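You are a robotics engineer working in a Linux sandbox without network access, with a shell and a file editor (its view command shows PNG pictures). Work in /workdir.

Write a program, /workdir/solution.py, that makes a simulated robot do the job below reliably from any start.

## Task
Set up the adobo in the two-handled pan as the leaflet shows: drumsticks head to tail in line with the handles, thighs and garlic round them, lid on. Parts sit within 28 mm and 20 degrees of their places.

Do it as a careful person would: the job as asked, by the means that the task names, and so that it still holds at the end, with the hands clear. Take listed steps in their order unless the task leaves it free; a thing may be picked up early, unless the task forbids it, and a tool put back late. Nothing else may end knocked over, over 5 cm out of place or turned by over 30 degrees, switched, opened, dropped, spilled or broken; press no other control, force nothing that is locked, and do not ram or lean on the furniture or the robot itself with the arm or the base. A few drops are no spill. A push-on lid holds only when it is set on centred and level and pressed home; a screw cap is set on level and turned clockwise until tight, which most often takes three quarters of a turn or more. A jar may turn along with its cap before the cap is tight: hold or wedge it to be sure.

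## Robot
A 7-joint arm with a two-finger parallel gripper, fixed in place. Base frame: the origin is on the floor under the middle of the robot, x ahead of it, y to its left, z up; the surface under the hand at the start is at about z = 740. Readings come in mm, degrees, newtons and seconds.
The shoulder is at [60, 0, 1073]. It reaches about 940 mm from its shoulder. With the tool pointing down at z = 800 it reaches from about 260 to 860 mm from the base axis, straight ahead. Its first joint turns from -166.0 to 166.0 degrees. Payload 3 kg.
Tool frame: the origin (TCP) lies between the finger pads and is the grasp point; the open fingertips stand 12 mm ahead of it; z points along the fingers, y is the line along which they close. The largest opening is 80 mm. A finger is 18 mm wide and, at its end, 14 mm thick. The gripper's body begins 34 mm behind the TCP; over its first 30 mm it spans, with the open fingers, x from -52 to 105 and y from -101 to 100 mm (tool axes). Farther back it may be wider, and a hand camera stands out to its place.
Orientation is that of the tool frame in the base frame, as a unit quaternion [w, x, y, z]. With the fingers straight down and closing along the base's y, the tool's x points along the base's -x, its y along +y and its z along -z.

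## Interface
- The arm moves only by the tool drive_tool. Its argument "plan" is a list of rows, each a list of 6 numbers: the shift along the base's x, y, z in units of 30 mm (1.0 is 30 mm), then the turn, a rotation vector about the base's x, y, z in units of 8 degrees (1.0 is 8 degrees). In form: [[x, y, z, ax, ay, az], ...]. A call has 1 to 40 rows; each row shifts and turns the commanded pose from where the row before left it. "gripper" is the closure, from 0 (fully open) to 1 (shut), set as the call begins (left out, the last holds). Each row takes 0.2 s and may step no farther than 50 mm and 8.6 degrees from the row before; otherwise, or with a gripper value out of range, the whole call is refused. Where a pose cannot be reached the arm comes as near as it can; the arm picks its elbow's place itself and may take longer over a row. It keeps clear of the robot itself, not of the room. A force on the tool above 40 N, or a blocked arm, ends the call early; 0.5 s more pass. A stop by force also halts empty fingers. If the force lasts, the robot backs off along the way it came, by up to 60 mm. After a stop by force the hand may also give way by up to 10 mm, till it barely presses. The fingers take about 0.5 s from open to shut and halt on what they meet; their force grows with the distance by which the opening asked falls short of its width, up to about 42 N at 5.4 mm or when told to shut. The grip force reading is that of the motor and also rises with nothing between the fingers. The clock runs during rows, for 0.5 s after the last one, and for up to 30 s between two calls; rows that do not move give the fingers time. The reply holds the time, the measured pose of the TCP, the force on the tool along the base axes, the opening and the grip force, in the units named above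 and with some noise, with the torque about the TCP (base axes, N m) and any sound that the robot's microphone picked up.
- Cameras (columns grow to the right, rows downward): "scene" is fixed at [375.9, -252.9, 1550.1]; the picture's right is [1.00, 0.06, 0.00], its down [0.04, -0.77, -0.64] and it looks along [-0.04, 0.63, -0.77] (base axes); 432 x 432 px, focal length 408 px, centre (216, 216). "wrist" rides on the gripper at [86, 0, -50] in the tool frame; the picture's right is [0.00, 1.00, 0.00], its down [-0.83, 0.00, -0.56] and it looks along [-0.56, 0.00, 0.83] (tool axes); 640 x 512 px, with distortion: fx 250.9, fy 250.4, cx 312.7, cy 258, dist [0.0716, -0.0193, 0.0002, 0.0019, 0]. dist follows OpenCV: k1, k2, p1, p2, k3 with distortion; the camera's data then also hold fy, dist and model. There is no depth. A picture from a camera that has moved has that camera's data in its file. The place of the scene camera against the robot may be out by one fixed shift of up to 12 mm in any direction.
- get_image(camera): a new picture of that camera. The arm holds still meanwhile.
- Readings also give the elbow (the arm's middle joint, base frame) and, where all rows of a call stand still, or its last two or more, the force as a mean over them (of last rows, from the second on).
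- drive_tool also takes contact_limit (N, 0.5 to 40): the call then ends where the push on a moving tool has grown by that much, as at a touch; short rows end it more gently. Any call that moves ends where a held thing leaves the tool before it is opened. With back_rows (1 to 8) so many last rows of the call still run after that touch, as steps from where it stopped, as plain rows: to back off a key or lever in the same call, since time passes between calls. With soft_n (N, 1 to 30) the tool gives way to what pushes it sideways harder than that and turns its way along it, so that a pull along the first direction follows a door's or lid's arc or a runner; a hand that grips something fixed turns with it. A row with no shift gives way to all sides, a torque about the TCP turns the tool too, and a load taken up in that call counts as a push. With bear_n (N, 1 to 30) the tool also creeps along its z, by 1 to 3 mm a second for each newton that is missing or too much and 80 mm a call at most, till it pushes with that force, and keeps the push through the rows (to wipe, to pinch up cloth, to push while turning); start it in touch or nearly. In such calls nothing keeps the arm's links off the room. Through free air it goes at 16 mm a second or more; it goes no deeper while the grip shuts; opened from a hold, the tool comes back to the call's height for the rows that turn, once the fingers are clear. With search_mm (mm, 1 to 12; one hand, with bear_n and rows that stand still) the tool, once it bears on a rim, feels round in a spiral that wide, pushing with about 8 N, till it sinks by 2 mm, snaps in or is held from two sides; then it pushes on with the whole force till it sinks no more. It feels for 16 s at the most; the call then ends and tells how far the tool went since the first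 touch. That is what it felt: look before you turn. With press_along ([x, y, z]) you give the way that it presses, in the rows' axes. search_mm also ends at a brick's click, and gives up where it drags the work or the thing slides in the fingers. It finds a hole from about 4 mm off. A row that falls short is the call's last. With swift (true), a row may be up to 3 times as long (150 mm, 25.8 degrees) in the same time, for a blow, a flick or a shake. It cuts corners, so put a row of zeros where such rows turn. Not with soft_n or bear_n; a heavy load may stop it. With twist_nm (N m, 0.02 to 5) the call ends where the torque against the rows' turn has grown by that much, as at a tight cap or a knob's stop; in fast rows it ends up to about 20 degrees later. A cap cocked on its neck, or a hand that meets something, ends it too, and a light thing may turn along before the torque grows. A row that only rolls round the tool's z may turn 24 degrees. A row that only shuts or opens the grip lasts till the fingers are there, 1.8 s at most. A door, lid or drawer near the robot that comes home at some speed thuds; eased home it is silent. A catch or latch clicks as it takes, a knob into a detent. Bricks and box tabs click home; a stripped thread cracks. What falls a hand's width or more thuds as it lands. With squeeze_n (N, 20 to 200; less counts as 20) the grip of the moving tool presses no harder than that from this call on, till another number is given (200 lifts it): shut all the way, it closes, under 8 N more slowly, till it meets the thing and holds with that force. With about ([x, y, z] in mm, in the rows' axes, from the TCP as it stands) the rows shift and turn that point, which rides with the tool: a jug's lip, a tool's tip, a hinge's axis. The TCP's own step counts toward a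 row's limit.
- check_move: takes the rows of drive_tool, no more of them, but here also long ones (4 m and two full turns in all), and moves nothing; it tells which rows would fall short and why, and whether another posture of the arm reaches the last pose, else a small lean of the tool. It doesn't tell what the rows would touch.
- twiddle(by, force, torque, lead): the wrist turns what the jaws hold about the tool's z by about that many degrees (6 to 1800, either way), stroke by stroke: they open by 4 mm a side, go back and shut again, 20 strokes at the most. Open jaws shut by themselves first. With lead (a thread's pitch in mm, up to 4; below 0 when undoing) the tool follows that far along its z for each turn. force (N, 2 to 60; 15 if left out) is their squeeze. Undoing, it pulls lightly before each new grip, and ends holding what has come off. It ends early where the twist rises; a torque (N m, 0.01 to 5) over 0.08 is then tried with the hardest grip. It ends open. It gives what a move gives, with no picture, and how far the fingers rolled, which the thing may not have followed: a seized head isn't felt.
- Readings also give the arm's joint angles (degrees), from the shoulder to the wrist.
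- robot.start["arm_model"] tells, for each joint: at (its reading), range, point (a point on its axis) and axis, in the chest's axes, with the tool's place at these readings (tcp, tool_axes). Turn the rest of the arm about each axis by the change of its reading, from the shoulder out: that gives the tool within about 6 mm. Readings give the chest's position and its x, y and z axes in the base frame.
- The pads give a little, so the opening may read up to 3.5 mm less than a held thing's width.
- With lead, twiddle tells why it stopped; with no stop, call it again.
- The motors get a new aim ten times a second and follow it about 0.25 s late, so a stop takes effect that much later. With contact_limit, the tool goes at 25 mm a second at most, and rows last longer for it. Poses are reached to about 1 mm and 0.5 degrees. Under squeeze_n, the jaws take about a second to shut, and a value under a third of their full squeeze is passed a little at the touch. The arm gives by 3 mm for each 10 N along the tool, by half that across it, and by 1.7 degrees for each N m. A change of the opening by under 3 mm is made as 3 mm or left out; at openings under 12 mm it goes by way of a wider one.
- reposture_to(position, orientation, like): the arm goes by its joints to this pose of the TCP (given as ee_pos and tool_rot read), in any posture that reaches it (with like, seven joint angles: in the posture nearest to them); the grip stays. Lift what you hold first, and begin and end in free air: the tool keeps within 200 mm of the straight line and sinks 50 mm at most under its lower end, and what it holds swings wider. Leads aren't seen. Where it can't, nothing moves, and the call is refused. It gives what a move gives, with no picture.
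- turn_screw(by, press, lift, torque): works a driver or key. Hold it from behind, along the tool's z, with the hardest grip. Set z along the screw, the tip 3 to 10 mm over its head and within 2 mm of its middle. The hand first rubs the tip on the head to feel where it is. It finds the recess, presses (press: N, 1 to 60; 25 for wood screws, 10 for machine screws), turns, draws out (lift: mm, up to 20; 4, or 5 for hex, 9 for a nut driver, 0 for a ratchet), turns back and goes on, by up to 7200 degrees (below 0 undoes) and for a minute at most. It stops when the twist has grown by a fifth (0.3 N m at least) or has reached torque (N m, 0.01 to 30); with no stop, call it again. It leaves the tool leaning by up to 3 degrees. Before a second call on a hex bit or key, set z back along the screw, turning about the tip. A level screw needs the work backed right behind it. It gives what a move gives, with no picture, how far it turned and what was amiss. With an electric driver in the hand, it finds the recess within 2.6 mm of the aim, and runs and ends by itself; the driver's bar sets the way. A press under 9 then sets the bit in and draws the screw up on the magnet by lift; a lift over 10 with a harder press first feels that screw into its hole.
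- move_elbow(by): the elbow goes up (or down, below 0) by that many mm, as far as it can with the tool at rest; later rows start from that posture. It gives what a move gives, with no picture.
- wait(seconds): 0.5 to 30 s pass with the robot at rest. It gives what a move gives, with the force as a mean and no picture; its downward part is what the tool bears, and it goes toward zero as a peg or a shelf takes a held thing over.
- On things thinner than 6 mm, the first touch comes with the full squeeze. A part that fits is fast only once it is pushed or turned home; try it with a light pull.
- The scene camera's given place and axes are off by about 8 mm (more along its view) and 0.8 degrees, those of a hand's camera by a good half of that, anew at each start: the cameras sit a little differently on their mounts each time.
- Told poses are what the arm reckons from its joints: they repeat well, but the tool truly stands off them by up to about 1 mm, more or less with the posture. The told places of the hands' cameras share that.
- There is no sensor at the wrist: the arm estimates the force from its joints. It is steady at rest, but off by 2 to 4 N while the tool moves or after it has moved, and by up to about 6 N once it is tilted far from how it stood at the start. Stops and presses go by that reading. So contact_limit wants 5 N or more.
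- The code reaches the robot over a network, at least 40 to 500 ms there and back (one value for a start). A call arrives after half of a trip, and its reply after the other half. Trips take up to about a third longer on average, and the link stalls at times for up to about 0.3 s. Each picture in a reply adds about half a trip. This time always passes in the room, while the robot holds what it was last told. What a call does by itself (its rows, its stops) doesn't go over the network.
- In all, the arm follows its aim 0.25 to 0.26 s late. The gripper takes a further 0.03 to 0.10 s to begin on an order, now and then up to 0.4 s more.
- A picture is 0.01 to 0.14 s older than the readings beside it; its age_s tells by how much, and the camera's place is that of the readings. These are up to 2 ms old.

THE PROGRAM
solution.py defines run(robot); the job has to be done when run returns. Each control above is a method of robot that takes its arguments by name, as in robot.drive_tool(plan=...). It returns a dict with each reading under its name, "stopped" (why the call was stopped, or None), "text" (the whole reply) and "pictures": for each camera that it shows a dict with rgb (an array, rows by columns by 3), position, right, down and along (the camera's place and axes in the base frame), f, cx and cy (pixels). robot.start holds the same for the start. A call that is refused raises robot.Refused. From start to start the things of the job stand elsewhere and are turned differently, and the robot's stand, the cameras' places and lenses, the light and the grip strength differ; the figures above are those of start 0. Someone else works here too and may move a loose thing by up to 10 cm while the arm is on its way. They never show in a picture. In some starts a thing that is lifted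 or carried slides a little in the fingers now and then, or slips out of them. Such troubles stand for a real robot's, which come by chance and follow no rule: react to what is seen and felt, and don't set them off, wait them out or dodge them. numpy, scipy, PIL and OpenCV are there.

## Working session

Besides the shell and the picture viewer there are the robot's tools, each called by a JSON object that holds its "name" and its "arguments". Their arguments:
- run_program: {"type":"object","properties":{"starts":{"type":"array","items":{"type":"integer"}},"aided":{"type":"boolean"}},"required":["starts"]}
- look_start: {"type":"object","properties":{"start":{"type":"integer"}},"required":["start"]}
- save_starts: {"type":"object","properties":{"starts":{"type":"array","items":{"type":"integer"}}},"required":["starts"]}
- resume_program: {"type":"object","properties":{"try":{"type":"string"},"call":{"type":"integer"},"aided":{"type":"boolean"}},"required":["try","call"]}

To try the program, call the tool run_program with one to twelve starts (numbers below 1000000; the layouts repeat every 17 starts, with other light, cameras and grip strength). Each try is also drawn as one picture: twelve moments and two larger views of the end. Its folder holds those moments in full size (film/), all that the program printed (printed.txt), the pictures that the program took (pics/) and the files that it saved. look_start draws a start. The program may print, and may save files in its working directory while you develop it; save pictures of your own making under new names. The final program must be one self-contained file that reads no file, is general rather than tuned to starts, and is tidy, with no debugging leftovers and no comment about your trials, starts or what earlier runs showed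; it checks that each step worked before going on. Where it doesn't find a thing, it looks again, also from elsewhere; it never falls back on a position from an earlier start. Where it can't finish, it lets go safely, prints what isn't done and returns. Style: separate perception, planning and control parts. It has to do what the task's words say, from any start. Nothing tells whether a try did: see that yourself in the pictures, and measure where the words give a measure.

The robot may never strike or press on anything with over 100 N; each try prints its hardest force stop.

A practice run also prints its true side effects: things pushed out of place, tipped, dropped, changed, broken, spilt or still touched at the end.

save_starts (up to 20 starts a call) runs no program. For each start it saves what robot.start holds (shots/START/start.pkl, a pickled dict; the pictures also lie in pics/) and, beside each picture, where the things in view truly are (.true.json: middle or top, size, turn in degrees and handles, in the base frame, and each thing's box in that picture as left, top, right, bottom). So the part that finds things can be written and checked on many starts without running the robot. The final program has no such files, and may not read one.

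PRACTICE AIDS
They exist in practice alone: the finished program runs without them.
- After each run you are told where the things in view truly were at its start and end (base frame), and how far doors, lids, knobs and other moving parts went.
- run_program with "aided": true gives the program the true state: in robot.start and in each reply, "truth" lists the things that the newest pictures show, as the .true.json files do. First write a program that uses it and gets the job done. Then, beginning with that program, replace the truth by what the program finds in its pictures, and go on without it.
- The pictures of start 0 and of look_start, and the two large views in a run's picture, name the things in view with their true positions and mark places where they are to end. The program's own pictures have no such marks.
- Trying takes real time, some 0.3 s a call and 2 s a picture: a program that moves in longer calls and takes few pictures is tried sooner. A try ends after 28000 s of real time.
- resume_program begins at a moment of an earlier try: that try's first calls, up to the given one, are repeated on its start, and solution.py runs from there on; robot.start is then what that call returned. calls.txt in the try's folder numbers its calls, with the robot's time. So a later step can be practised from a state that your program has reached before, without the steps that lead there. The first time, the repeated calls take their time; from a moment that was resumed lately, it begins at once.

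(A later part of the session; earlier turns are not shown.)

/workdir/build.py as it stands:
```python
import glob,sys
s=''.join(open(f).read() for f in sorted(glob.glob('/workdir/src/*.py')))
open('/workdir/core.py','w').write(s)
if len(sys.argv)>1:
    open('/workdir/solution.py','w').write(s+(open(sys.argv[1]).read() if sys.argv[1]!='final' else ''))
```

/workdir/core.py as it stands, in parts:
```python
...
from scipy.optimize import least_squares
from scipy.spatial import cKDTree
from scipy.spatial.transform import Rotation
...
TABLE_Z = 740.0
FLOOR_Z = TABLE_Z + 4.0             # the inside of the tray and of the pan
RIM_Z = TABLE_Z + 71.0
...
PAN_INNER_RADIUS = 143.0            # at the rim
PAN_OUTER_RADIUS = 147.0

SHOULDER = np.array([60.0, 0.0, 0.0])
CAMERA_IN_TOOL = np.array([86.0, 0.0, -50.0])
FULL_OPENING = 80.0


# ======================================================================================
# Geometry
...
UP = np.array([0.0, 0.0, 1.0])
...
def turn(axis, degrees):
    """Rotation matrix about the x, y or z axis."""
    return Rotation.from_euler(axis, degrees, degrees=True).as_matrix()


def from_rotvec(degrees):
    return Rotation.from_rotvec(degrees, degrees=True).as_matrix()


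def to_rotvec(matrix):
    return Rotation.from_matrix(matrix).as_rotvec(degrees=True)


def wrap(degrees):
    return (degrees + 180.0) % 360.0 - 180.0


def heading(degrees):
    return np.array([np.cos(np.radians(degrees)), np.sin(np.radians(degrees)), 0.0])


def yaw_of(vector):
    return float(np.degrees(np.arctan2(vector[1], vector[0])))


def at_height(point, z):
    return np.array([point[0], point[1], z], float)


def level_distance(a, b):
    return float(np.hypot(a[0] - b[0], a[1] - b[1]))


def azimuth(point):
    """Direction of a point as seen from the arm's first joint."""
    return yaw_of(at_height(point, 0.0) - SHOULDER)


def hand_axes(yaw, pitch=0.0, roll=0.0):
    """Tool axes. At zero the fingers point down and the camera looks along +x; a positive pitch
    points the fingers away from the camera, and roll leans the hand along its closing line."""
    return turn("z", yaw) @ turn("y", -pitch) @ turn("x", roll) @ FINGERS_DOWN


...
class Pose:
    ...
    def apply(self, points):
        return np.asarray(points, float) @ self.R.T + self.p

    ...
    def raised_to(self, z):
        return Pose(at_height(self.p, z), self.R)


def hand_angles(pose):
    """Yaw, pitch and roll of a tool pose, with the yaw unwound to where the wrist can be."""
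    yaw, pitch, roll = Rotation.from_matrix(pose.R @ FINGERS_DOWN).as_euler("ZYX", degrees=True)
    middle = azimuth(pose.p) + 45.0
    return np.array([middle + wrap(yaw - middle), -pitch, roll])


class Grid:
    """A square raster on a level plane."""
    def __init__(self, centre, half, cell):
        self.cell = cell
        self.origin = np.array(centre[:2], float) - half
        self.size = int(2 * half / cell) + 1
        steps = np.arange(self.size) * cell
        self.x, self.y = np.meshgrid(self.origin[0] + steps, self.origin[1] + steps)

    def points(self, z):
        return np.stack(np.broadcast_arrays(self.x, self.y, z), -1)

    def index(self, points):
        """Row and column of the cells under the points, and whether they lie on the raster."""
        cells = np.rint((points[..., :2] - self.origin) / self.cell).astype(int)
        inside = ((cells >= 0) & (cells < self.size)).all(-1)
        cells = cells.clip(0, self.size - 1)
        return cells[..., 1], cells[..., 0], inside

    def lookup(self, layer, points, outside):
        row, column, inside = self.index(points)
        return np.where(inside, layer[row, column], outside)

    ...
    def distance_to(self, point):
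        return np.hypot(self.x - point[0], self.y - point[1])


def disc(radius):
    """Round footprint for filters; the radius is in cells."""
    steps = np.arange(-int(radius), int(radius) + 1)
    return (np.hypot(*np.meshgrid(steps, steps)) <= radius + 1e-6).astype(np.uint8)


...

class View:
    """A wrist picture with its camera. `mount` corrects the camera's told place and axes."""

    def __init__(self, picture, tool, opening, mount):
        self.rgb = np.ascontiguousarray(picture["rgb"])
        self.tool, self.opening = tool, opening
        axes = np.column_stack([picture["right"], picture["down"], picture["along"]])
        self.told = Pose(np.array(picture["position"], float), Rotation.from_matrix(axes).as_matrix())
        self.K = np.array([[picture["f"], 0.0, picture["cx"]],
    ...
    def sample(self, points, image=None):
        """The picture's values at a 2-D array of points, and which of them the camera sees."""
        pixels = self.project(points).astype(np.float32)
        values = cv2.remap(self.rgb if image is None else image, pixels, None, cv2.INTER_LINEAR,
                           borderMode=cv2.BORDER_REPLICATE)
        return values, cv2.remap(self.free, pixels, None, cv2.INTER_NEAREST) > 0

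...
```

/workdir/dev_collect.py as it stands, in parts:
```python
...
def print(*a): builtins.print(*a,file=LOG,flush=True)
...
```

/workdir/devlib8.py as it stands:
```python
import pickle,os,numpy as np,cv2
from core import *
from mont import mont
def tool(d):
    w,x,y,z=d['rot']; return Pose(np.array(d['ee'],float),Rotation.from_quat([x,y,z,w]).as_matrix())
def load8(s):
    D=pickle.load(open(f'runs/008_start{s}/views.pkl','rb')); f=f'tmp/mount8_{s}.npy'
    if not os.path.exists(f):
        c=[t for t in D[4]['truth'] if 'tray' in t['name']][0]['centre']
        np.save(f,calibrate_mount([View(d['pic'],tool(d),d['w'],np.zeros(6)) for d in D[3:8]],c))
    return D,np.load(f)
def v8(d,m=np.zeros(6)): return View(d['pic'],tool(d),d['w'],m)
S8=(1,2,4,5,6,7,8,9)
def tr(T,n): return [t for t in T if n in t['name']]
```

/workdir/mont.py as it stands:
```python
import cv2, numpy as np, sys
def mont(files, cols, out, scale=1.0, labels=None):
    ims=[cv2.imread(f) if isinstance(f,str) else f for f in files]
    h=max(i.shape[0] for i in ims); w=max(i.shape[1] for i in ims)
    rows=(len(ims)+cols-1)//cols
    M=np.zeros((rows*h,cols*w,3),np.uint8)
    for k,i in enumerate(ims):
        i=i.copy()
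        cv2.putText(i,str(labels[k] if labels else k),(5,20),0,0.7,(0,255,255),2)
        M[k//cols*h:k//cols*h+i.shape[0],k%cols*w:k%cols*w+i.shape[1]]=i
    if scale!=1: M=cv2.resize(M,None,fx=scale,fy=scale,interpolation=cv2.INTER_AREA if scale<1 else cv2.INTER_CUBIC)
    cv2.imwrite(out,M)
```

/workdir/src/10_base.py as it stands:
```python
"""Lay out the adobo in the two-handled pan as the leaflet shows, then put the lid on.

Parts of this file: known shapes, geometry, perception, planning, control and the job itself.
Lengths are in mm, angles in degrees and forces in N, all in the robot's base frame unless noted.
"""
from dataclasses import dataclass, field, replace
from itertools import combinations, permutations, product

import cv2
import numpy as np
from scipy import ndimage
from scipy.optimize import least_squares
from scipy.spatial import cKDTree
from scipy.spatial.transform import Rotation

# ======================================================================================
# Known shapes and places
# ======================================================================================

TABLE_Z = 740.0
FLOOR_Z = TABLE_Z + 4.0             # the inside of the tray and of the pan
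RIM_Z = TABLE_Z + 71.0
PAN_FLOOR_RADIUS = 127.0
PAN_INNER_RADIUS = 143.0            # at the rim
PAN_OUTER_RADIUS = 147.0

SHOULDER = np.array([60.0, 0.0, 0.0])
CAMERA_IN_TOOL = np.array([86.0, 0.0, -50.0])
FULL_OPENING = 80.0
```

View /workdir/tmp/a.png

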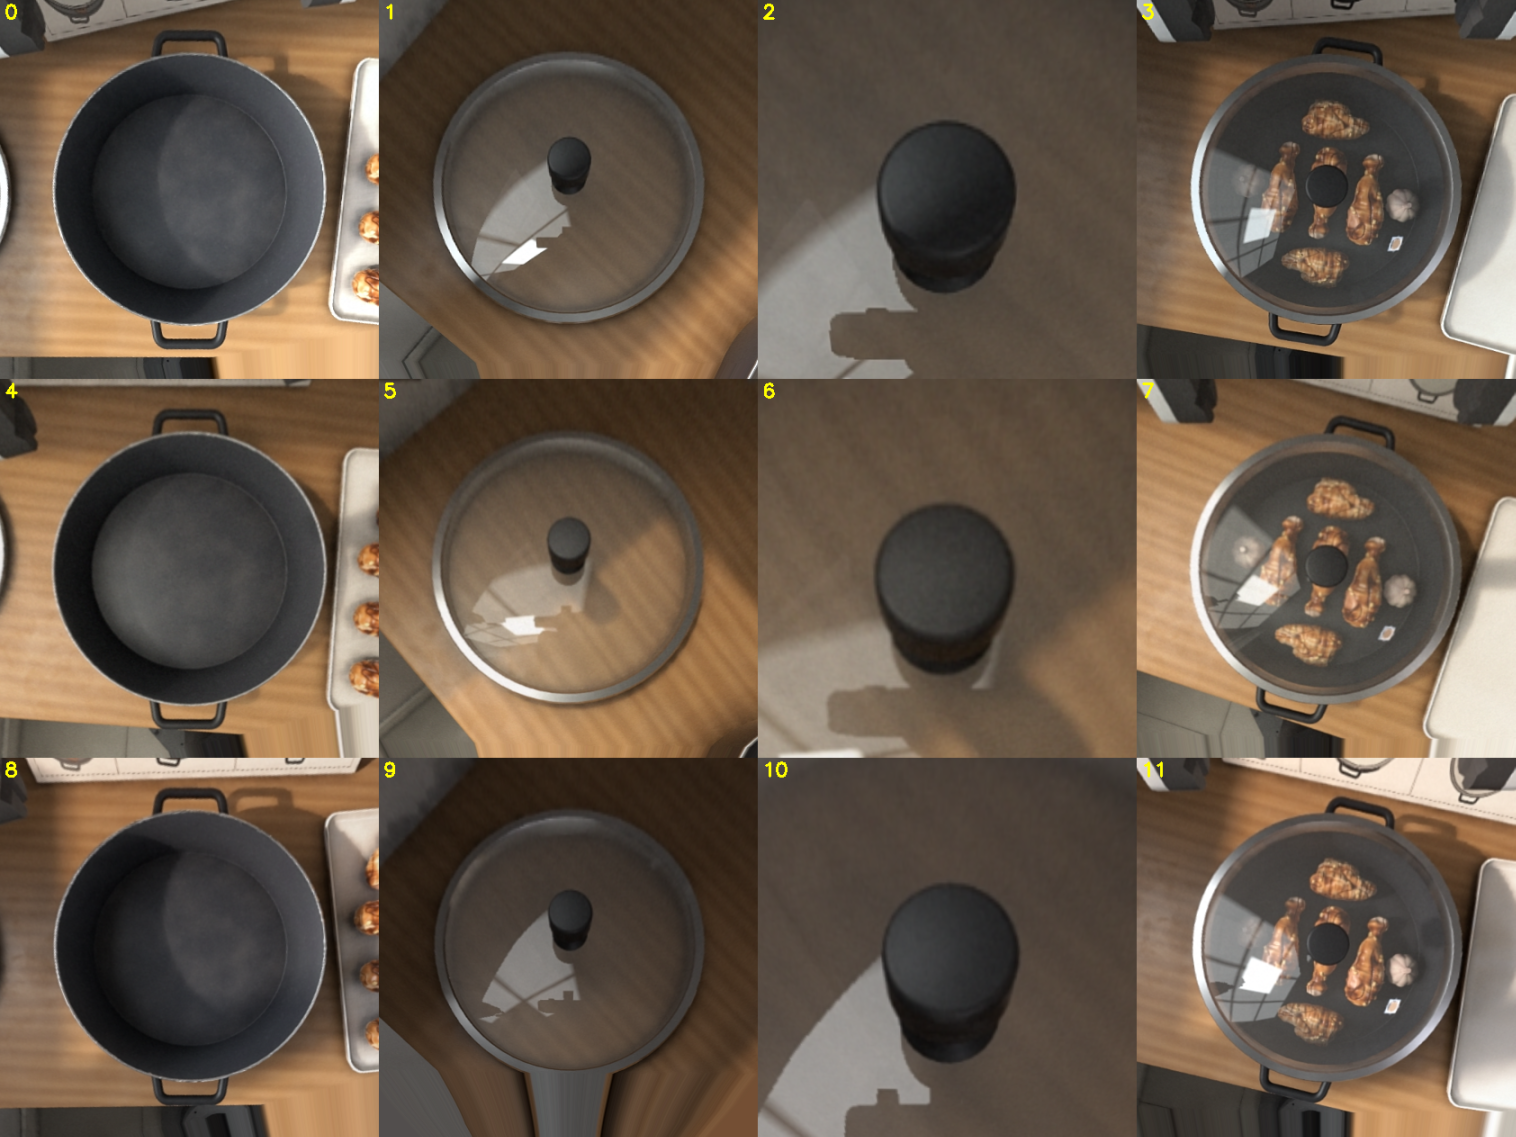

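```bash
cd /workdir && cat > src/35_cookware.py <<'EOF'


# ======================================================================================
# Perception: the pan, the lid and where the food lies
# ======================================================================================

def _edge_field(view, grid, z):
    """Edges of the view laid on a level plane, as complex numbers: the angle is twice the edge's
    normal and the length nears 1 for a clear edge. Also gives which cells are seen."""
    shade = np.log(cv2.GaussianBlur(view.rgb.astype(np.float32), (0, 0), 0.8) + 12)
    flat, seen = view.sample(grid.points(z), shade)
    channels = cv2.GaussianBlur(np.dstack([flat.mean(-1), 2 * (flat[..., 0] - flat[..., 2])]), (0, 0), 0.8)
    slope = (np.gradient(channels, axis=1) + 1j * np.gradient(channels, axis=0)) / np.sqrt(grid.cell)
    return seen * (slope ** 2).sum(-1) / ((np.abs(slope) ** 2).sum(-1) + 0.03 ** 2), seen


def _ring_scores(view, grid, z, radii):
    """For each cell, how much of a level ring round it shows as an edge (0 to 1)."""
    edges, seen = _edge_field(view, grid, z)
    reach = int(max(radii) / grid.cell) + 2
    x, y = np.meshgrid(*[np.arange(-reach, reach + 1.0)] * 2)
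    ring = sum(np.maximum(0, 1 - np.abs(np.hypot(x, y) - radius / grid.cell)) for radius in radii)
    ring /= ring.sum()
    shown = fftconvolve(edges, ring * np.exp(-2j * np.arctan2(y, x)), "same").real
    return shown / np.maximum(fftconvolve(seen, ring, "same"), 0.5)


def _best_cell(grid, scores, within=np.inf):
    """Middle of the highest peak that lies `within` mm of the grid's centre, and its height."""
    scores = np.where(grid.distance_to(grid.centre) <= within, scores, 0.0)
    best = np.unravel_index(scores.argmax(), scores.shape)
    near = grid.distance_to((grid.x[best], grid.y[best])) <= 3 * grid.cell
    weights = near * np.maximum(scores - 0.8 * scores[best], 0) + 1e-12 * near
    return np.array([np.average(grid.x, weights=weights), np.average(grid.y, weights=weights), 0.0]), scores[best]


def _brightness(view, centre, z, radii):
    """Median log brightness on level circles round a point; nan if they are out of sight."""
    circle = np.array([heading(angle) for angle in range(0, 360, 10)])
    colours, seen = view.sample(at_height(centre, z) + np.asarray(radii, float)[:, None, None] * circle)
    return np.log(np.median(colours[seen].mean(-1)) + 12) if seen.mean() > 0.3 else np.nan


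def _rim_scores(view, grid):
    return _ring_scores(view, grid, RIM_Z, (PAN_INNER_RADIUS, PAN_OUTER_RADIUS))


def _lid_scores(view, grid, foot_z):
    return _ring_scores(view, grid, foot_z + LID_FLANGE, (LID_RADIUS - 10.0, LID_RADIUS))


def spot_pan(views):
    """Rough place of the pan in any of the views, or None."""
    grid = Grid(SHOULDER, 1050.0, 3.0)
    centre, score = max((_best_cell(grid, _rim_scores(view, grid)) for view in views), key=lambda found: found[1])
    return centre if score > 0.5 else None


def spot_lid(views, pan_centre):
    """Rough place of the lid on the table in any of the views, or None."""
    grid = Grid(SHOULDER, 1050.0, 3.0)
    clear_of_pan = grid.distance_to(pan_centre) > 250.0
    found = []
    for view in views:
        centre, score = _best_cell(grid, _lid_scores(view, grid, TABLE_Z) * clear_of_pan)
        top = TABLE_Z + LID_HEIGHT
        if _brightness(view, centre, top, (4, 8, 12)) < _brightness(view, centre, top, (40, 55, 70)):
            found.append((score, tuple(centre)))
    return np.array(max(found)[1]) if found and max(found)[0] > 0.4 else None


def spot_food(views, pan_centre):
    """Places that look like mottled orange things on a white ground, the likeliest first."""
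    grid = Grid(pan_centre, 700.0, 3.0)
    total = np.zeros(grid.x.shape)
    for view in views:
        rgb = cv2.GaussianBlur(view.rgb.astype(np.float32), (0, 0), 0.7)
        shade = np.log(rgb.mean(-1) + 12)
        mottle = cv2.blur(np.abs(shade - cv2.GaussianBlur(shade, (0, 0), 2.0)), (5, 5))
        orange = cv2.erode((warmth(rgb) > 0.15).astype(np.float32), disc(2))
        white = (np.abs(warmth(rgb)) < 0.1) & (shade > np.median(shade))
        marks, seen = view.sample(grid.points(FLOOR_Z + 20), np.dstack([orange * (mottle > 0.05), white]))
        marks = marks * seen[..., None]
        total = np.maximum(total, cv2.GaussianBlur(marks[..., 0], (0, 0), 22) * cv2.GaussianBlur(marks[..., 1], (0, 0), 22))
    total *= (grid.distance_to(SHOULDER) < 900.0) & (grid.distance_to(pan_centre) > PAN_OUTER_RADIUS)
    places = []
    while len(places) < 3 and total.max() > 1e-3:
        places.append(_best_cell(grid, total)[0])
        total *= grid.distance_to(places[-1]) > 220.0
    return places


def locate_rim(views, near):
    """Centre of the pan's rim within 130 mm of a point, or None."""
    grid = Grid(near, 290.0, 1.25)
    centre, score = _best_cell(grid, np.mean([_rim_scores(view, grid) for view in views], 0), 130.0)
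    return centre if score > 0.4 else None


def locate_lid(views, near, foot_z):
    """Centre of a level lid whose foot is at that height, within 130 mm of a point, or None."""
    grid = Grid(near, 290.0, 1.25)
    scores = [_lid_scores(view, grid, foot_z) + _ring_scores(view, grid, foot_z + LID_HEIGHT - 1, (KNOB_RADIUS,))
              for view in views]
    centre, score = _best_cell(grid, np.mean(scores, 0) / 2, 130.0)
    return centre if score > 0.4 else None


def locate_pan(views, near):
    """The pan's frame, with y along the handles and away from the robot, or None."""
    centre = locate_rim(views, near)
    if centre is None:
        return None
    bar = [(x, HANDLE_REACH - 5 + edge, 90.0) for x in range(-28, 29, 4) for edge in (-5, 5)]
    legs = [(side * 37.5 + edge, y, 0.0) for side in (-1, 1) for y in range(156, 171, 3) for edge in (-5, 5)]
    x, y, normal = np.array(bar + legs).T
    outline = np.r_[x + 1j * y, -x - 1j * y]
    yaws = azimuth(centre) - 90.0 + np.arange(-90.0, 90.0, 0.5)
    turned = outline * np.exp(1j * np.radians(yaws))[:, None]
    normals = np.radians(np.r_[normal, normal] + yaws[:, None])
    grid = Grid(centre, 200.0, 1.25)
    edges = np.mean([_edge_field(view, grid, HANDLE_Z)[0] for view in views], 0)
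    found = grid.lookup(edges, np.stack([turned.real, turned.imag], -1) + centre[:2], 0.0)
    scores = ndimage.gaussian_filter1d((found * np.exp(-2j * normals)).real.mean(1), 2.0, mode="wrap")
    rivals = scores[np.abs(wrap(2 * (yaws - yaws[scores.argmax()]))) > 70.0]
    if scores.max() < rivals.max() + 0.1:
        return None
    return Pose(centre, turn("z", yaws[scores.argmax()]))
EOF
python3 - <<'EOF'
import re
p='/workdir/src/10_base.py'; s=open(p).read()
s=s.replace("from scipy.spatial import cKDTree","from scipy.signal import fftconvolve\nfrom scipy.spatial import cKDTree")
s=s.replace("PAN_OUTER_RADIUS = 147.0\n","""PAN_OUTER_RADIUS = 147.0
HANDLE_REACH = 182.0
HANDLE_Z = TABLE_Z + 50.0
LID_RADIUS = 150.0
LID_HEIGHT = 63.0
LID_FLANGE = 7.5                    # how far the lid's foot sinks into the pan
KNOB_RADIUS = 19.5
""")
open(p,'w').write(s)
p='/workdir/src/20_geom.py'; s=open(p).read()
s=s.replace("        self.cell = cell\n","        self.centre, self.cell = at_height(centre, 0.0), cell\n")
open(p,'w').write(s)
p='/workdir/src/30_view.py'; s=open(p).read()
s=s.replace('''class View:''','''def warmth(rgb):
    """Near 0 for white, grey and garlic, 0.2 or more for the seasoned chicken."""
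    return (rgb[..., 0] - rgb[..., 2]) / (rgb.sum(-1) + 30.0)


class View:''')
open(p,'w').write(s)
EOF
python3 build.py; cat > t_cook.py <<'EOF'
from devlib8 import *
import core,time
log=[]
ob=core._best_cell
def bc(*a):
    r=ob(*a); log.append(round(float(r[1]),2)); return r
core._best_cell=bc
def L():
    o=list(log); log.clear(); return o
def e(a,t): return None if a is None else (a[:2]-np.array(t['centre'][:2])).round(1)
for s in S8:
    D,m=load8(s); T=[t for d in D[:4] for t in d['truth']]; pan=tr(T,'handled')[0]; lid=tr(T,'lid')[0]
    food=dict(centre=np.mean([t['centre'] for t in tr(D[4]['truth'],'chicken')+tr(D[4]['truth'],'garlic')],0))
    V=[v8(d) for d in D[:3]]; t0=time.time()
    pc=spot_pan(V); print(s,'pan',e(pc,pan),L(),end=' '); print('lid',e(spot_lid(V,pc),lid),L(),end=' '); print('food',[e(f,food) for f in spot_food(V,pc)],round(time.time()-t0,1)); L()
    P=locate_pan([v8(D[3],m)],pc); print('   fine',e(P.p,pan),round(wrap(2*(yaw_of(P.R[:,0])-pan['yaw']))/2,1),L(),end=' ')
    for d in D:
        if d['tag'] in('lidfar','lidpre','lidabove'): print(d['tag'],e(locate_lid([v8(d,m)],np.array(lid['centre'])+30,740),lid),L(),end=' ')
        if d['tag'] in('end','lidover'):
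            l=tr(d['truth'],'lid')[0]; print(d['tag'],e(locate_lid([v8(d,m)],np.array(l['centre'])+30,l['centre'][2]-31.5),l),L(),end=' ')
    print('\n   rim',end=' ')
    for d in D:
        if d['tag'] in('over','lidover'): 
            p=tr(d['truth'],'handled')[0]; print(e(locate_rim([v8(d,m)],pc+20),p),L(),end='')
    print()
EOF
python3 t_cook.py
```

```text
1 pan [ 2.9 -2.7] [0.93, 0.93, 0.52] lid [1.3 1.9] [0.75, 0.53, 0.44] food [array([-17.1,  15. ]), array([ -84.2, -198.1]), array([204.4,  -7.2])] 2.0
   fine [ 0.3 -0.4] 0.1 [0.96] lidfar [0.4 0.6] [0.81] lidpre [0.  0.2] [0.8] lidabove [-0.2 -0.4] [0.69] lidover [-2.6 -0.4] [0.51] end [-0.2  0.2] [0.8] 
   rim None [0.32]None [0.36]None [0.35]None [0.35]None [0.34][ 0.2 -0. ] [0.93]None [0.18][-0.8 -0.4] [0.66]
2 pan [ 2.7 -1.1] [0.4, 0.93, 0.88] lid None [0.42, 0.34, 0.81] food [array([-5.9, 20.9]), array([ 48.2, 296.9]), array([-761.8,  431.9])] 2.0
   fine [0.2 1.2] -0.4 [0.95] lidfar [0.3 0.7] [0.78] lidpre [0.5 0.6] [0.77] lidabove [0.6 0.5] [0.68] lidover [4.4 1.3] [0.6] end [-0.3  0.6] [0.72] 
   rim None [0.38][-0.9 -0.8] [0.43][-1.1  1.1] [0.5][-3.1  1.3] [0.41][1.6 1.3] [0.41][-0.8  0.1] [0.95]None [0.24][-1.4  0.8] [0.68]
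4 pan [-0.5 -6.3] [0.93, 0.93, 0.37] lid [-3.6  1. ] [0.79, 0.36, 0.33] food [array([-10.1,  27.8]), array([-55. , 405.9]), array([-208. ,  576.8])] 1.7
   fine [-0.4 -1.2] -0.1 [0.96] lidfar [-0.7 -0.2] [0.84] lidpre [-0.9 -0.8] [0.77] lidabove [-0.9 -0.5] [0.67] lidover [-1.3 -0.9] [0.61] end [-1.1 -0.7] [0.74] 
   rim None [0.34][-3.4 -4.6] [0.41]None [0.39][-1.6  1.2] [0.4]None [0.36][-1.1  0.2] [0.92]None [0.2][-2.1 -1. ] [0.67]
5 pan [ 4.  -4.8] [0.95, 0.86, 0.41] lid [ 4.3 -5. ] [0.81, 0.31, 0.35] food [array([-22.1,   9. ]), array([ -58.1, -300. ]), array([ 77.9, 411.2])] 1.7
   fine [ 1.3 -0.1] -0.4 [0.96] lidfar [-0.2  0.1] [0.86] lidpre [-0.1 -0.7] [0.76] lidabove [0.1 1.1] [0.71] lidover [2.3 3.3] [0.57] end [ 0.1 -1.3] [0.75] 
   rim None [0.36][-1.4 -1.6] [0.43][-0.9 -3.8] [0.42][0.1 0.8] [0.41]None [0.38]None [0.24]None [0.22][1.5 1.7] [0.64]
6 pan [3.1 0.6] [0.36, 0.94, 0.91] lid [-1.1  7.5] [0.33, 0.35, 0.83] food [array([-0.4, 33.9]), array([-105.4,  462.9]), array([314.6, -89.1])] 1.8
   fine [ 0.6 -1. ] 0.2 [0.89] lidfar [ 0.2 -2.6] [0.76] lidpre [-0. -1.] [0.79] lidabove [ 0.2 -5.4] [0.66] lidover [-5. -7.] [0.52] end [-0.1  0.4] [0.62] 
   rim None [0.31]None [0.34]None [0.34]None [0.35]None [0.35][ 0.7 -0.8] [0.65]None [0.22][ -5.5 -11.9] [0.51]
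7 pan [ 5.2 -1.5] [0.9, 0.87, 0.4] lid [0.4 5.6] [0.68, 0.49, 0.44] food [array([-9.1,  1.5]), array([ 77.9, 235.5]), array([-163.6, -158.9])] 1.8
   fine [ 1.7 -0.3] -0.2 [0.94] lidfar [1.6 0.9] [0.8] lidpre [ 1.1 -0.1] [0.77] lidabove [ 1.3 -2.4] [0.68] lidover None [0.35] end [ 1.  -0.9] [0.78] 
   rim None [0.26]None [0.31]None [0.3]None [0.31]None [0.31][1.3 0.6] [0.82]None [0.17][-3.4 -4.9] [0.45]
8 pan [4.4 2.6] [0.94, 0.95, 0.47] lid [1.6 6.1] [0.79, 0.48, 0.36] food [array([-13.3,  27.1]), array([ 62.9, 237.6]), array([-40.3, 441.1])] 1.8
   fine [0.6 1. ] 0.5 [0.93] lidfar [-0.8  0.9] [0.83] lidpre [-1.4  0.2] [0.85] lidabove [-1.2 -1.9] [0.8] lidover [-6.8 -1.5] [0.59] end [-0.4  0.3] [0.77] 
   rim None [0.31]None [0.32]None [0.29]None [0.31]None [0.31][0.8 1.2] [0.75]None [0.2][-0.8 -1.4] [0.53]
9 pan [4.6 2.7] [0.92, 0.91, 0.44] lid [ 5.5 11.5] [0.78, 0.44, 0.36] food [array([-17.2,   8. ]), array([229.7, 285.4]), array([198.2,  63.7])] 1.8
   fine [ 0.3 -0.2] -0.0 [0.95] lidfar [ 0.3 -0. ] [0.84] lidpre [ 0.3 -0.6] [0.82] lidabove [ 0.2 -2.4] [0.6] lidover [ 0.4 -4.1] [0.45] end [-0.4 -0.3] [0.81] 
   rim None [0.37][5.2 1.4] [0.42][0.6 1.6] [0.41]None [0.3]None [0.34]None [0.25]None [0.22][-1.5 -3.5] [0.56]
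```

```bash
cd /workdir && for s in 1 2 4 5 6 7 8 9; do echo == $s; sed -n '/lid moved/,$p' runs/008_start$s/log.txt | cut -c1-150 | grep -v "lid moved" | sed 's/stopped in row.*changed/STOP/'; done
```

```text
== 1
  grip 0 39.2 22.0 [-2.3, 1.5, -0.1] [121.8, 731.4, 794.7] None
[-2.3, 0.2, -6.0] 39.2
   lid [  1.   1. 861.] -1.0 tilt 1 [828.0, 895.0]
   lid [  0.   0. 862.] 147.0 tilt 1 [828.0, 895.0]
  go [395. 464. 850.] [395.9, 465.0, 858.6] STOP by as much as was asked; the commanded pose now lies on th
   lid [ -0.   1. 835.] 147.0 tilt 0 [804.0, 867.0]
  grip 80 80.0 0.0 [-1.4, 0.3, -0.5] [395.5, 464.7, 858.7] None
   lid [ -0.   1. 835.] 147.0 tilt 0 [804.0, 867.0]
== 2
  grip 0 38.9 33.6 [-0.9, 1.5, 0.7] [39.1, 715.7, 794.3] None
[0.0, 1.5, -5.4] 38.9
   lid [  0.   1. 862.] 0.0 tilt 0 [830.0, 895.0]
   lid [ -1.  -0. 863.] -103.0 tilt 1 [829.0, 896.0]
  go [335. 478. 850.] [335.3, 478.8, 857.8] STOP by as much as was asked; the commanded pose now lies on th
   lid [ -0.   1. 835.] -103.0 tilt 0 [804.0, 867.0]
  grip 80 79.7 0.0 [0.8, 1.5, 0.1] [335.6, 478.4, 858.0] None
   lid [ -0.   1. 835.] -103.0 tilt 0 [804.0, 867.0]
== 4
  grip 0 39.1 21.7 [1.0, 0.8, -0.8] [-1.8, 699.5, 793.9] None
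[0.4, 0.6, -7.2] 39.1
   lid [  1.   1. 862.] 0.0 tilt 0 [831.0, 894.0]
   lid [ -0.  -1. 863.] -82.0 tilt 0 [830.0, 895.0]
  go [275. 429. 850.] [275.1, 429.7, 857.8] STOP by as much as was asked; the commanded pose now lies on th
   lid [  0.   0. 835.] -82.0 tilt 0 [804.0, 867.0]
  grip 80 79.8 0.0 [0.7, 0.9, -0.1] [275.2, 430.0, 857.6] None
   lid [  0.   0. 835.] -82.0 tilt 0 [804.0, 867.0]
== 5
  grip 0 39.5 24.8 [-1.8, -1.0, 1.3] [27.4, 797.6, 794.7] None
[-0.1, -0.4, -4.7] 39.5
   lid [ -1.  -1. 862.] 1.0 tilt 1 [828.0, 895.0]
   lid [  1.   1. 862.] -165.0 tilt 1 [828.0, 895.0]
  go [320. 527. 850.] [320.6, 527.3, 858.3] STOP by as much as was asked; the commanded pose now lies on th
   lid [  0.   1. 835.] -165.0 tilt 0 [804.0, 867.0]
  grip 80 79.2 0.2 [-1.0, 0.2, 1.0] [320.5, 527.4, 858.3] None
   lid [  0.   1. 835.] -165.0 tilt 0 [804.0, 867.0]
== 6
  grip 0 39.2 27.3 [-2.2, 1.7, 1.2] [4.4, 691.2, 794.0] None
[0.3, 1.5, -4.6] 39.2
   lid [  0.   0. 862.] 2.0 tilt 0 [830.0, 894.0]
   lid [ -1.   2. 862.] -103.0 tilt 0 [830.0, 894.0]
  go [286. 431. 850.] [285.8, 431.7, 858.7] STOP by as much as was asked; the commanded pose now lies on th
   lid [ -1.   1. 835.] -103.0 tilt 0 [804.0, 867.0]
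  grip 80 79.8 0.0 [0.3, 1.8, 0.9] [285.9, 432.1, 858.9] None
   lid [ -1.   1. 835.] -103.0 tilt 0 [804.0, 867.0]
== 7
  grip 0 39.0 34.3 [2.3, -0.7, 0.7] [98.6, 807.5, 794.1] None
[-0.2, -1.3, -5.8] 39.0
   lid [  0.  -1. 862.] 0.0 tilt 0 [830.0, 894.0]
   lid [ -1.   1. 862.] -119.0 tilt 0 [830.0, 894.0]
  go [389. 526. 850.] [389.5, 526.3, 857.9] STOP by as much as was asked; the commanded pose now lies on th
   lid [ -0.   1. 835.] -119.0 tilt 0 [804.0, 867.0]
  grip 80 80.0 0.1 [-0.7, -0.4, -1.5] [389.3, 526.4, 857.8] None
   lid [ -1.   2. 835.] -119.0 tilt 0 [804.0, 867.0]
== 8
  grip 0 39.4 22.9 [1.2, -0.3, -1.0] [72.8, 664.2, 794.4] None
[2.4, -0.3, -5.5] 39.4
   lid [  0.   1. 861.] 0.0 tilt 0 [829.0, 893.0]
   lid [  1.  -1. 863.] -155.0 tilt 0 [831.0, 895.0]
  go [360. 421. 850.] [360.0, 421.2, 858.0] STOP by as much as was asked; the commanded pose now lies on th
   lid [  0.   0. 835.] -154.0 tilt 0 [804.0, 867.0]
  grip 80 79.2 0.2 [1.5, -0.7, 0.3] [360.0, 421.0, 858.0] None
   lid [  0.   0. 835.] -154.0 tilt 0 [804.0, 867.0]
== 9
  grip 0 38.9 39.9 [0.4, 0.0, 0.6] [83.8, 816.0, 794.0] None
[-0.5, -0.1, -4.9] 38.9
   lid [  0.   0. 862.] 1.0 tilt 0 [830.0, 893.0]
   lid [  0.  -3. 861.] 160.0 tilt 2 [821.0, 901.0]
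  go [315. 547. 850.] [315.3, 547.5, 858.6] STOP by as much as was asked; the commanded pose now lies on th
   lid [  1.  -2. 835.] 160.0 tilt 0 [804.0, 867.0]
  grip 80 80.0 0.0 [-1.6, -1.1, 0.3] [315.5, 547.7, 858.6] None
   lid [  1.  -2. 835.] 160.0 tilt 0 [804.0, 867.0]
```

```bash
cd /workdir && python3 - <<'EOF'
p='/workdir/src/35_cookware.py'; s=open(p).read()
a=s.index("def _brightness"); b=s.index("def _rim_scores"); s=s[:a]+s[b:]
s=s.replace('''    return _ring_scores(view, grid, foot_z + LID_FLANGE, (LID_RADIUS - 10.0, LID_RADIUS))
''','''    return (0.6 * _ring_scores(view, grid, foot_z + LID_FLANGE, (LID_RADIUS - 10.0, LID_RADIUS))
            + 0.4 * _ring_scores(view, grid, foot_z + LID_HEIGHT - 1.0, (KNOB_RADIUS,)))
''')
a=s.index("def spot_pan"); b=s.index("def spot_food")
s=s[:a]+'''def _spot(views, scorer, least):
    grid = Grid(SHOULDER, 1080.0, 3.0)
    centre, score = _best_cell(grid, np.max([scorer(view, grid) for view in views], 0))
    return centre if score > least else None


def spot_pan(views):
    """Rough place of the pan in any of the views, or None."""
    return _spot(views, _rim_scores, 0.6)


def spot_lid(views):
    """Rough place of the lid on the table in any of the views, or None."""
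    return _spot(views, lambda view, grid: _lid_scores(view, grid, TABLE_Z), 0.55)


'''+s[b:]
a=s.index("def locate_lid"); b=s.index("def locate_pan")
s=s[:a]+'''def locate_lid(views, near, foot_z):
    """Centre of a level lid whose foot is at that height, within 130 mm of a point, or None."""
    grid = Grid(near, 290.0, 1.25)
    centre, score = _best_cell(grid, np.mean([_lid_scores(view, grid, foot_z) for view in views], 0), 130.0)
    return centre if score > 0.5 else None


'''+s[b:]
open(p,'w').write(s)
EOF
cat > src/50_viewplan.py <<'EOF'


# ======================================================================================
# Planning: where to look from and what the arm reaches
# ======================================================================================

SURVEY_BEARINGS = ((-10.0, 35.0, 80.0), (120.0, 58.0, 12.0, -50.0, -90.0))
SCAN_OFFSETS = ((-50.0, 0.0), (25.0, -44.0), (25.0, 44.0))


def survey_pose(bearing):
    return Pose(SHOULDER + 490.0 * heading(bearing) + 1080.0 * UP, hand_axes(bearing, -5.0))


def viewpoint(target, height=310.0, offset=(0.0, 0.0), yaw_offset=0.0, slant=0.0):
    """Tool pose that shows the target in the part of the picture that the fingers leave free.
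    The camera stands `height` over the floor of the pan and `offset` ahead of and beside its usual
    place; `yaw_offset` and `slant` swing it round the target."""
    bearing, reach = azimuth(target), level_distance(target, SHOULDER)
    stand = float(np.clip(reach, 380.0, 570.0))
    lean = from_rotvec(-np.degrees(np.arctan2(reach - stand, height)) * heading(bearing + 90))
    axes = lean @ hand_axes(bearing + yaw_offset, slant - 26.0)
    camera = (SHOULDER + (stand + offset[0]) * heading(bearing) + offset[1] * heading(bearing + 90)
              - height * np.tan(np.radians(slant)) * heading(bearing + yaw_offset))
    return Pose(at_height(camera, FLOOR_Z + height) - axes @ CAMERA_IN_TOOL, axes)


def calibration_viewpoints(target):
    """Views of one spot that differ in turn and tilt, as the camera's calibration needs."""
    return [viewpoint(target, 260.0, (-20.0, 0.0), 80.0, 24.0), viewpoint(target, 260.0, (-20.0, 0.0), -60.0, 24.0)]


def wrist_angles(pose):
    """How far the wrist is from the shoulder, and how far it is bent from the line of the forearm."""
    upper_arm, forearm, fingers = 326.6, 392.7, pose.R[:, 2]
    flange = pose.p - 207.0 * fingers - (SHOULDER + SHOULDER_Z * UP)
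    outward = flange - (flange @ fingers) * fingers
    wrist = flange - 88.0 * outward / np.linalg.norm(outward)
    span = np.linalg.norm(wrist)
    fold = np.arccos(np.clip((forearm ** 2 + span ** 2 - upper_arm ** 2) / (2 * forearm * span), -1, 1))
    forearm_lean = 77.9 + np.degrees(np.arcsin(wrist[2] / span) - fold)
    finger_lean = np.degrees(np.arctan2(fingers @ heading(yaw_of(wrist)), -fingers[2]))
    return span, forearm_lean - finger_lean


def in_reach(pose):
    """Whether the arm gets there with its wrist clear of its stops and of the stretched pose."""
    span, bend = wrist_angles(pose)
    return 215.0 < span < 706.0 and bend > 12.0 and abs(hand_angles(pose)[0] - azimuth(pose.p) - 45.0) < 140.0
EOF
sed -i 's/^SHOULDER = .*/&\nSHOULDER_Z = 1073.0/' src/10_base.py
cat > src/60_arm.py <<'EOF'


# ======================================================================================
# Control
# ======================================================================================

class Setback(Exception):
    """A step did not go as planned; the job looks again and goes on from what it sees."""


class Arm:
    """Moves the hand and takes pictures with it."""

    SAFE_Z = 900.0
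    EASY_POSTURE = (10.0, 0.0, 120.0, 0.0, 50.0)

    def __init__(self, robot):
        self.robot = robot
        self.reading = robot.start
        self.mount = np.zeros(6)

    @property
    def pose(self):
        w, x, y, z = self.reading["tool_rot"]
        return Pose(np.array(self.reading["ee_pos"], float), Rotation.from_quat([x, y, z, w]).as_matrix())

    @property
    def opening(self):
        return float(self.reading["grip_width"])

    def picture(self):
        picture = self.robot.get_image(camera="wrist")["pictures"]["wrist"]
        return View(picture, self.pose, self.opening, self.mount)

    def is_at(self, goal, within=5.0):
        here = self.pose
        return np.linalg.norm(here.p - goal.p) < within and np.linalg.norm(to_rotvec(here.R @ goal.R.T)) < 3.0

    def move(self, goal, stride=35.0, opening=None, **options):
        """Goes straight to the pose, or round the base if that is far. Tells whether it got there."""
        if opening is not None:
            options["gripper"] = self._closure(opening)
        rows = self._rows_to(goal, stride) + [[0.0] * 6]
        for first in range(0, len(rows), 40):
            self.reading = self.robot.drive_tool(plan=rows[first:first + 40], **options)
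            if self.reading["stopped"]:
                break
        return not self.reading["stopped"] and self.is_at(goal)

    def rise(self, z):
        if self.pose.p[2] < z - 3.0:
            self.move(self.pose.raised_to(z))

    def travel(self, goal, opening=None):
        """Takes the empty hand to a pose in free air, over everything on the table."""
        level = max(self.SAFE_Z, min(goal.p[2], self.pose.p[2]))
        self.rise(self.SAFE_Z)
        above = goal.raised_to(max(goal.p[2], level if goal.p[2] < self.SAFE_Z else 0.0))
        if not self.move(above, 42.0, opening) and not self.move(above, 25.0):
            self._unwind(above)
        if not self.is_at(goal) and not self.move(goal):
            raise Setback("the hand did not get to where it was sent")

    def set_opening(self, opening, **options):
        self.reading = self.robot.drive_tool(plan=[[0.0] * 6], gripper=self._closure(opening), **options)

    def _unwind(self, goal):
        """Goes by the joints to high over the goal, which frees a wrist that has run into its stops."""
        self.rise(1000.0)
        goal = goal.raised_to(max(goal.p[2], 1000.0))
        x, y, z, w = Rotation.from_matrix(goal.R).as_quat()
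        like = [azimuth(goal.p), *self.EASY_POSTURE, azimuth(goal.p) - hand_angles(goal)[0]]
        try:
            self.reading = self.robot.reposture_to(position=goal.p.tolist(), orientation=[w, x, y, z],
                                                   like=[float(angle) for angle in like])
        except self.robot.Refused as refusal:
            raise Setback(f"the arm cannot go there: {refusal}") from None

    @staticmethod
    def _closure(opening):
        return float(np.clip(1.0 - opening / FULL_OPENING, 0.0, 1.0))

    def _rows_to(self, goal, stride):
        """Rows along chords of at most 45 degrees round the shoulder, starting and ending gently."""
        start = self.pose
        ends = np.array([[level_distance(pose.p, SHOULDER), azimuth(pose.p), pose.p[2]] for pose in (start, goal)])
        chords = int(abs(ends[1, 1] - ends[0, 1]) / 45.0) + 1
        corners = np.array([SHOULDER + radius * heading(bearing) + z * UP
                            for radius, bearing, z in np.linspace(ends[0], ends[1], chords + 1)])
        way = chords * np.linalg.norm(np.diff(corners, axis=0), axis=1).max()
        angles, swing = hand_angles(start), hand_angles(goal) - hand_angles(start)
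        count = int(max(way / stride, np.abs(swing).sum() / 8.0)) + 1
        weights = np.ones(count) if count < 3 else np.r_[0.5, np.ones(count - 1), 0.5]
        rows, last = [], start
        for share in np.cumsum(weights) / weights.sum():
            place = [np.interp(share * chords, np.arange(chords + 1), column) for column in corners.T]
            pose = Pose(np.array(place), hand_axes(*(angles + share * swing)))
            rows.append(np.r_[(pose.p - last.p) / 30.0, to_rotvec(pose.R @ last.R.T) / 8.0].tolist())
            last = pose
        return rows
EOF
cat > dev_collect.py <<'EOF'


import pickle, builtins
LOG=open('log.txt','w')
def print(*a): builtins.print(*a,file=LOG,flush=True)
class Rec:
    def __init__(s,r): s.r=r; s.start=r.start; s.truth=None; s.pic=None; s.Refused=r.Refused
    def drive_tool(s,**k):
        o=s.r.drive_tool(**k)
        if o['stopped'] or 'reach' in o['text']: print('   !',o['stopped'],o['ee_pos'],o['joint angles'],[l for l in o['text'].split('\n') if 'reach' in l])
        return o
    def reposture_to(s,**k): print('reposture'); return s.r.reposture_to(**k)
    def get_image(s,**k):
        o=s.r.get_image(**k); s.truth=o.get('truth'); s.pic=o['pictures']['wrist']; return o
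def run(robot):
    rec=Rec(robot); arm=Arm(rec); data=[]
    rng=np.random.default_rng(int(abs(robot.start['pictures']['scene']['position'][0])*10))
    def snap(tag):
        v=arm.picture(); data.append(dict(tag=tag,pic=rec.pic,tool=(v.tool.p,v.tool.R),w=v.opening,truth=rec.truth,q=arm.reading['joint angles'])); return v
    def scan(c,tag):
        for o in SCAN_OFFSETS:
            arm.travel(viewpoint(c,offset=o),80); snap(tag); data[-1]['centre']=np.array(c,float)
        return rec.truth
    try:
        get=lambda T,n:[t for t in T if n in t['name']]
        V=[]
        for b in SURVEY_BEARINGS[0][::-1]:
            arm.travel(survey_pose(b)); V.append(snap('survey'))
        pc=spot_pan(V); food=spot_food(V,pc)[0]; print(pc,food,spot_lid(V))
        T0=robot.start['truth']; pan=get(T0,'handled')[0]; py=pan['yaw']
        if np.cos(np.radians(py+90-azimuth(pc)))<0: py+=180
        P=Pose(at_height(pan['centre'],0),turn('z',py))
        arm.travel(viewpoint(pc,340)); snap('cal')
        for p in calibration_viewpoints(food): arm.travel(p); snap('cal')
        T=scan(food,'scan')
        items=get(T,'drum')+get(T,'thigh')+get(T,'garlic')
        slots=[(0,0,-90),(-57,0,90),(57,0,90),(0,95,0),(0,-95,180),(-103,0,0),(103,0,0)]
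        for k,t in enumerate(items):
            c=np.array(t['centre']); kind=t['name'][-1]; oy=t['yaw'] if kind!='d' else items[0]['yaw']+90
            gx={'k':-24,'h':-12,'d':0}[kind]; tp=P.apply([slots[k][0],slots[k][1],0])+gx*heading(py+slots[k][2]); d=py+slots[k][2]-oy
            gp=at_height(c+gx*heading(oy),{'k':768,'h':762,'d':765}[kind])
            yaw=min([oy,oy+180],key=lambda y:max(abs(wrap(y-azimuth(c)-45)),abs(wrap(y+d-azimuth(tp)-45))))
            g=Pose(gp,hand_axes(yaw))
            arm.travel(g.raised_to(840),{'k':56,'h':70,'d':62}[kind]); snap('hover'); arm.move(g.raised_to(798)); arm.move(g,contact_limit=8); t0=arm.reading['t']; arm.set_opening(0,squeeze_n=20)
            print(t['name'],arm.opening,arm.reading['grasp_force'],arm.reading['t']-t0)
            arm.move(g.raised_to(860),20)
            over=Pose(at_height(tp,860),hand_axes(yaw+d))
            s=rng.choice([rng.uniform(0,1),1.0,rng.uniform(.8,1)]) if k>0 or rng.random()<.5 else 1.0
            a=hand_angles(g)+s*(hand_angles(over)-hand_angles(g)); a[1]+=rng.uniform(-15,15); a[2]+=rng.uniform(-15,15)*(1 if kind=='d' else 2)
            p=at_height(gp+s*(tp-gp),860 if s<1 else 830)
            arm.move(Pose(at_height(p,860),hand_axes(a[0])),25); snap('held')
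            if abs(a[2])>12: p[2]=865
            arm.move(Pose(p,hand_axes(*a)),25)
            arm.set_opening(80)
            arm.rise(930)
            inpan=level_distance(p,pc)<130
            T=scan(pc if inpan else p,'scan')
            print(round(s,2),[(x['name'][-5:],x['tilt'],x['foot_top_z'][0]) for x in get(T,'chicken')+get(T,'garlic')])
            for j in range(k+1,len(items)):
                m=[x for x in get(T,items[j]['name']) if level_distance(x['centre'],items[j]['centre'])<25]
                if m: items[j]=m[0]
    finally:
        pickle.dump(data,open('data.pkl','wb'))
EOF
python3 build.py dev_collect.py && python3 - <<'EOF'
import sys; sys.path.insert(0,'/workdir')
from devlib8 import *
for r in (300,400,500,570,650,760,850):
    t=SHOULDER+r*heading(30)
    print(r,[(np.round(wrist_angles(p)).tolist(),round(p.p[2])) for p in [viewpoint(t,offset=o) for o in SCAN_OFFSETS[:2]]+calibration_viewpoints(t)],np.round(wrist_angles(Pose(at_height(t,765),hand_axes(0)))))
print(wrist_angles(Pose(np.array([425.9, 232.5, 1065.0]),hand_axes(0))),wrist_angles(Pose(np.array([540.4, 402.5, 859.5]),hand_axes(0))))
EOF
```

```text
300 [([442.0, 86.0], 960), ([517.0, 90.0], 960), ([332.0, 60.0], 949), ([321.0, 59.0], 941)] [235.  -4.]
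400 [([435.0, 74.0], 971), ([509.0, 78.0], 971), ([301.0, 40.0], 951), ([293.0, 41.0], 951)] [328.   7.]
500 [([531.0, 80.0], 971), ([606.0, 86.0], 971), ([398.0, 42.0], 951), ([390.0, 42.0], 951)] [424.  17.]
570 [([600.0, 86.0], 971), ([675.0, 96.0], 971), ([466.0, 45.0], 951), ([458.0, 45.0], 951)] [492.  25.]
650 [([566.0, 69.0], 988), ([640.0, 77.0], 988), ([420.0, 22.0], 958), ([412.0, 23.0], 966)] [571.  34.]
760 [([521.0, 49.0], 1012), ([595.0, 55.0], 1012), ([381.0, -6.0], 970), ([368.0, -3.0], 986)] [680.  52.]
850 [([492.0, 36.0], 1030), ([567.0, 41.0], 1030), ([369.0, -22.0], 979), ([350.0, -19.0], 999)] [769.  70.]
(np.float64(398.7287896123089), np.float64(59.10138192528173)) (np.float64(538.7691450334743), np.float64(40.180818257079935))
```

```bash
cd /workdir && python3 - <<'EOF'
p='/workdir/src/50_viewplan.py'; s=open(p).read()
s=s.replace('''    return 215.0 < span < 706.0 and bend > 12.0 and abs(hand_angles(pose)[0] - azimuth(pose.p) - 45.0) < 140.0
''','''    least_bend = -12.0 if pose.R[2, 2] < -0.999 else 12.0
    return span < 706.0 and bend > least_bend and abs(hand_angles(pose)[0] - azimuth(pose.p) - 45.0) < 145.0
''')
s=s.replace('''    return [viewpoint(target, 260.0, (-20.0, 0.0), 80.0, 24.0), viewpoint(target, 260.0, (-20.0, 0.0), -60.0, 24.0)]
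''','''    target = SHOULDER + min(level_distance(target, SHOULDER), 600.0) * heading(azimuth(target))
    return [viewpoint(target, 260.0, (-20.0, 0.0), yaw_offset, 24.0) for yaw_offset in (80.0, -60.0)]
''')
open(p,'w').write(s)
EOF
python3 build.py dev_collect.py; rm -rf runs/009_*/data.pkl runs/009_*/pics tmp/mount_009*; df -h . | tail -1
```

```text
/dev/vda        252G  2.4G   79G   3% /
```

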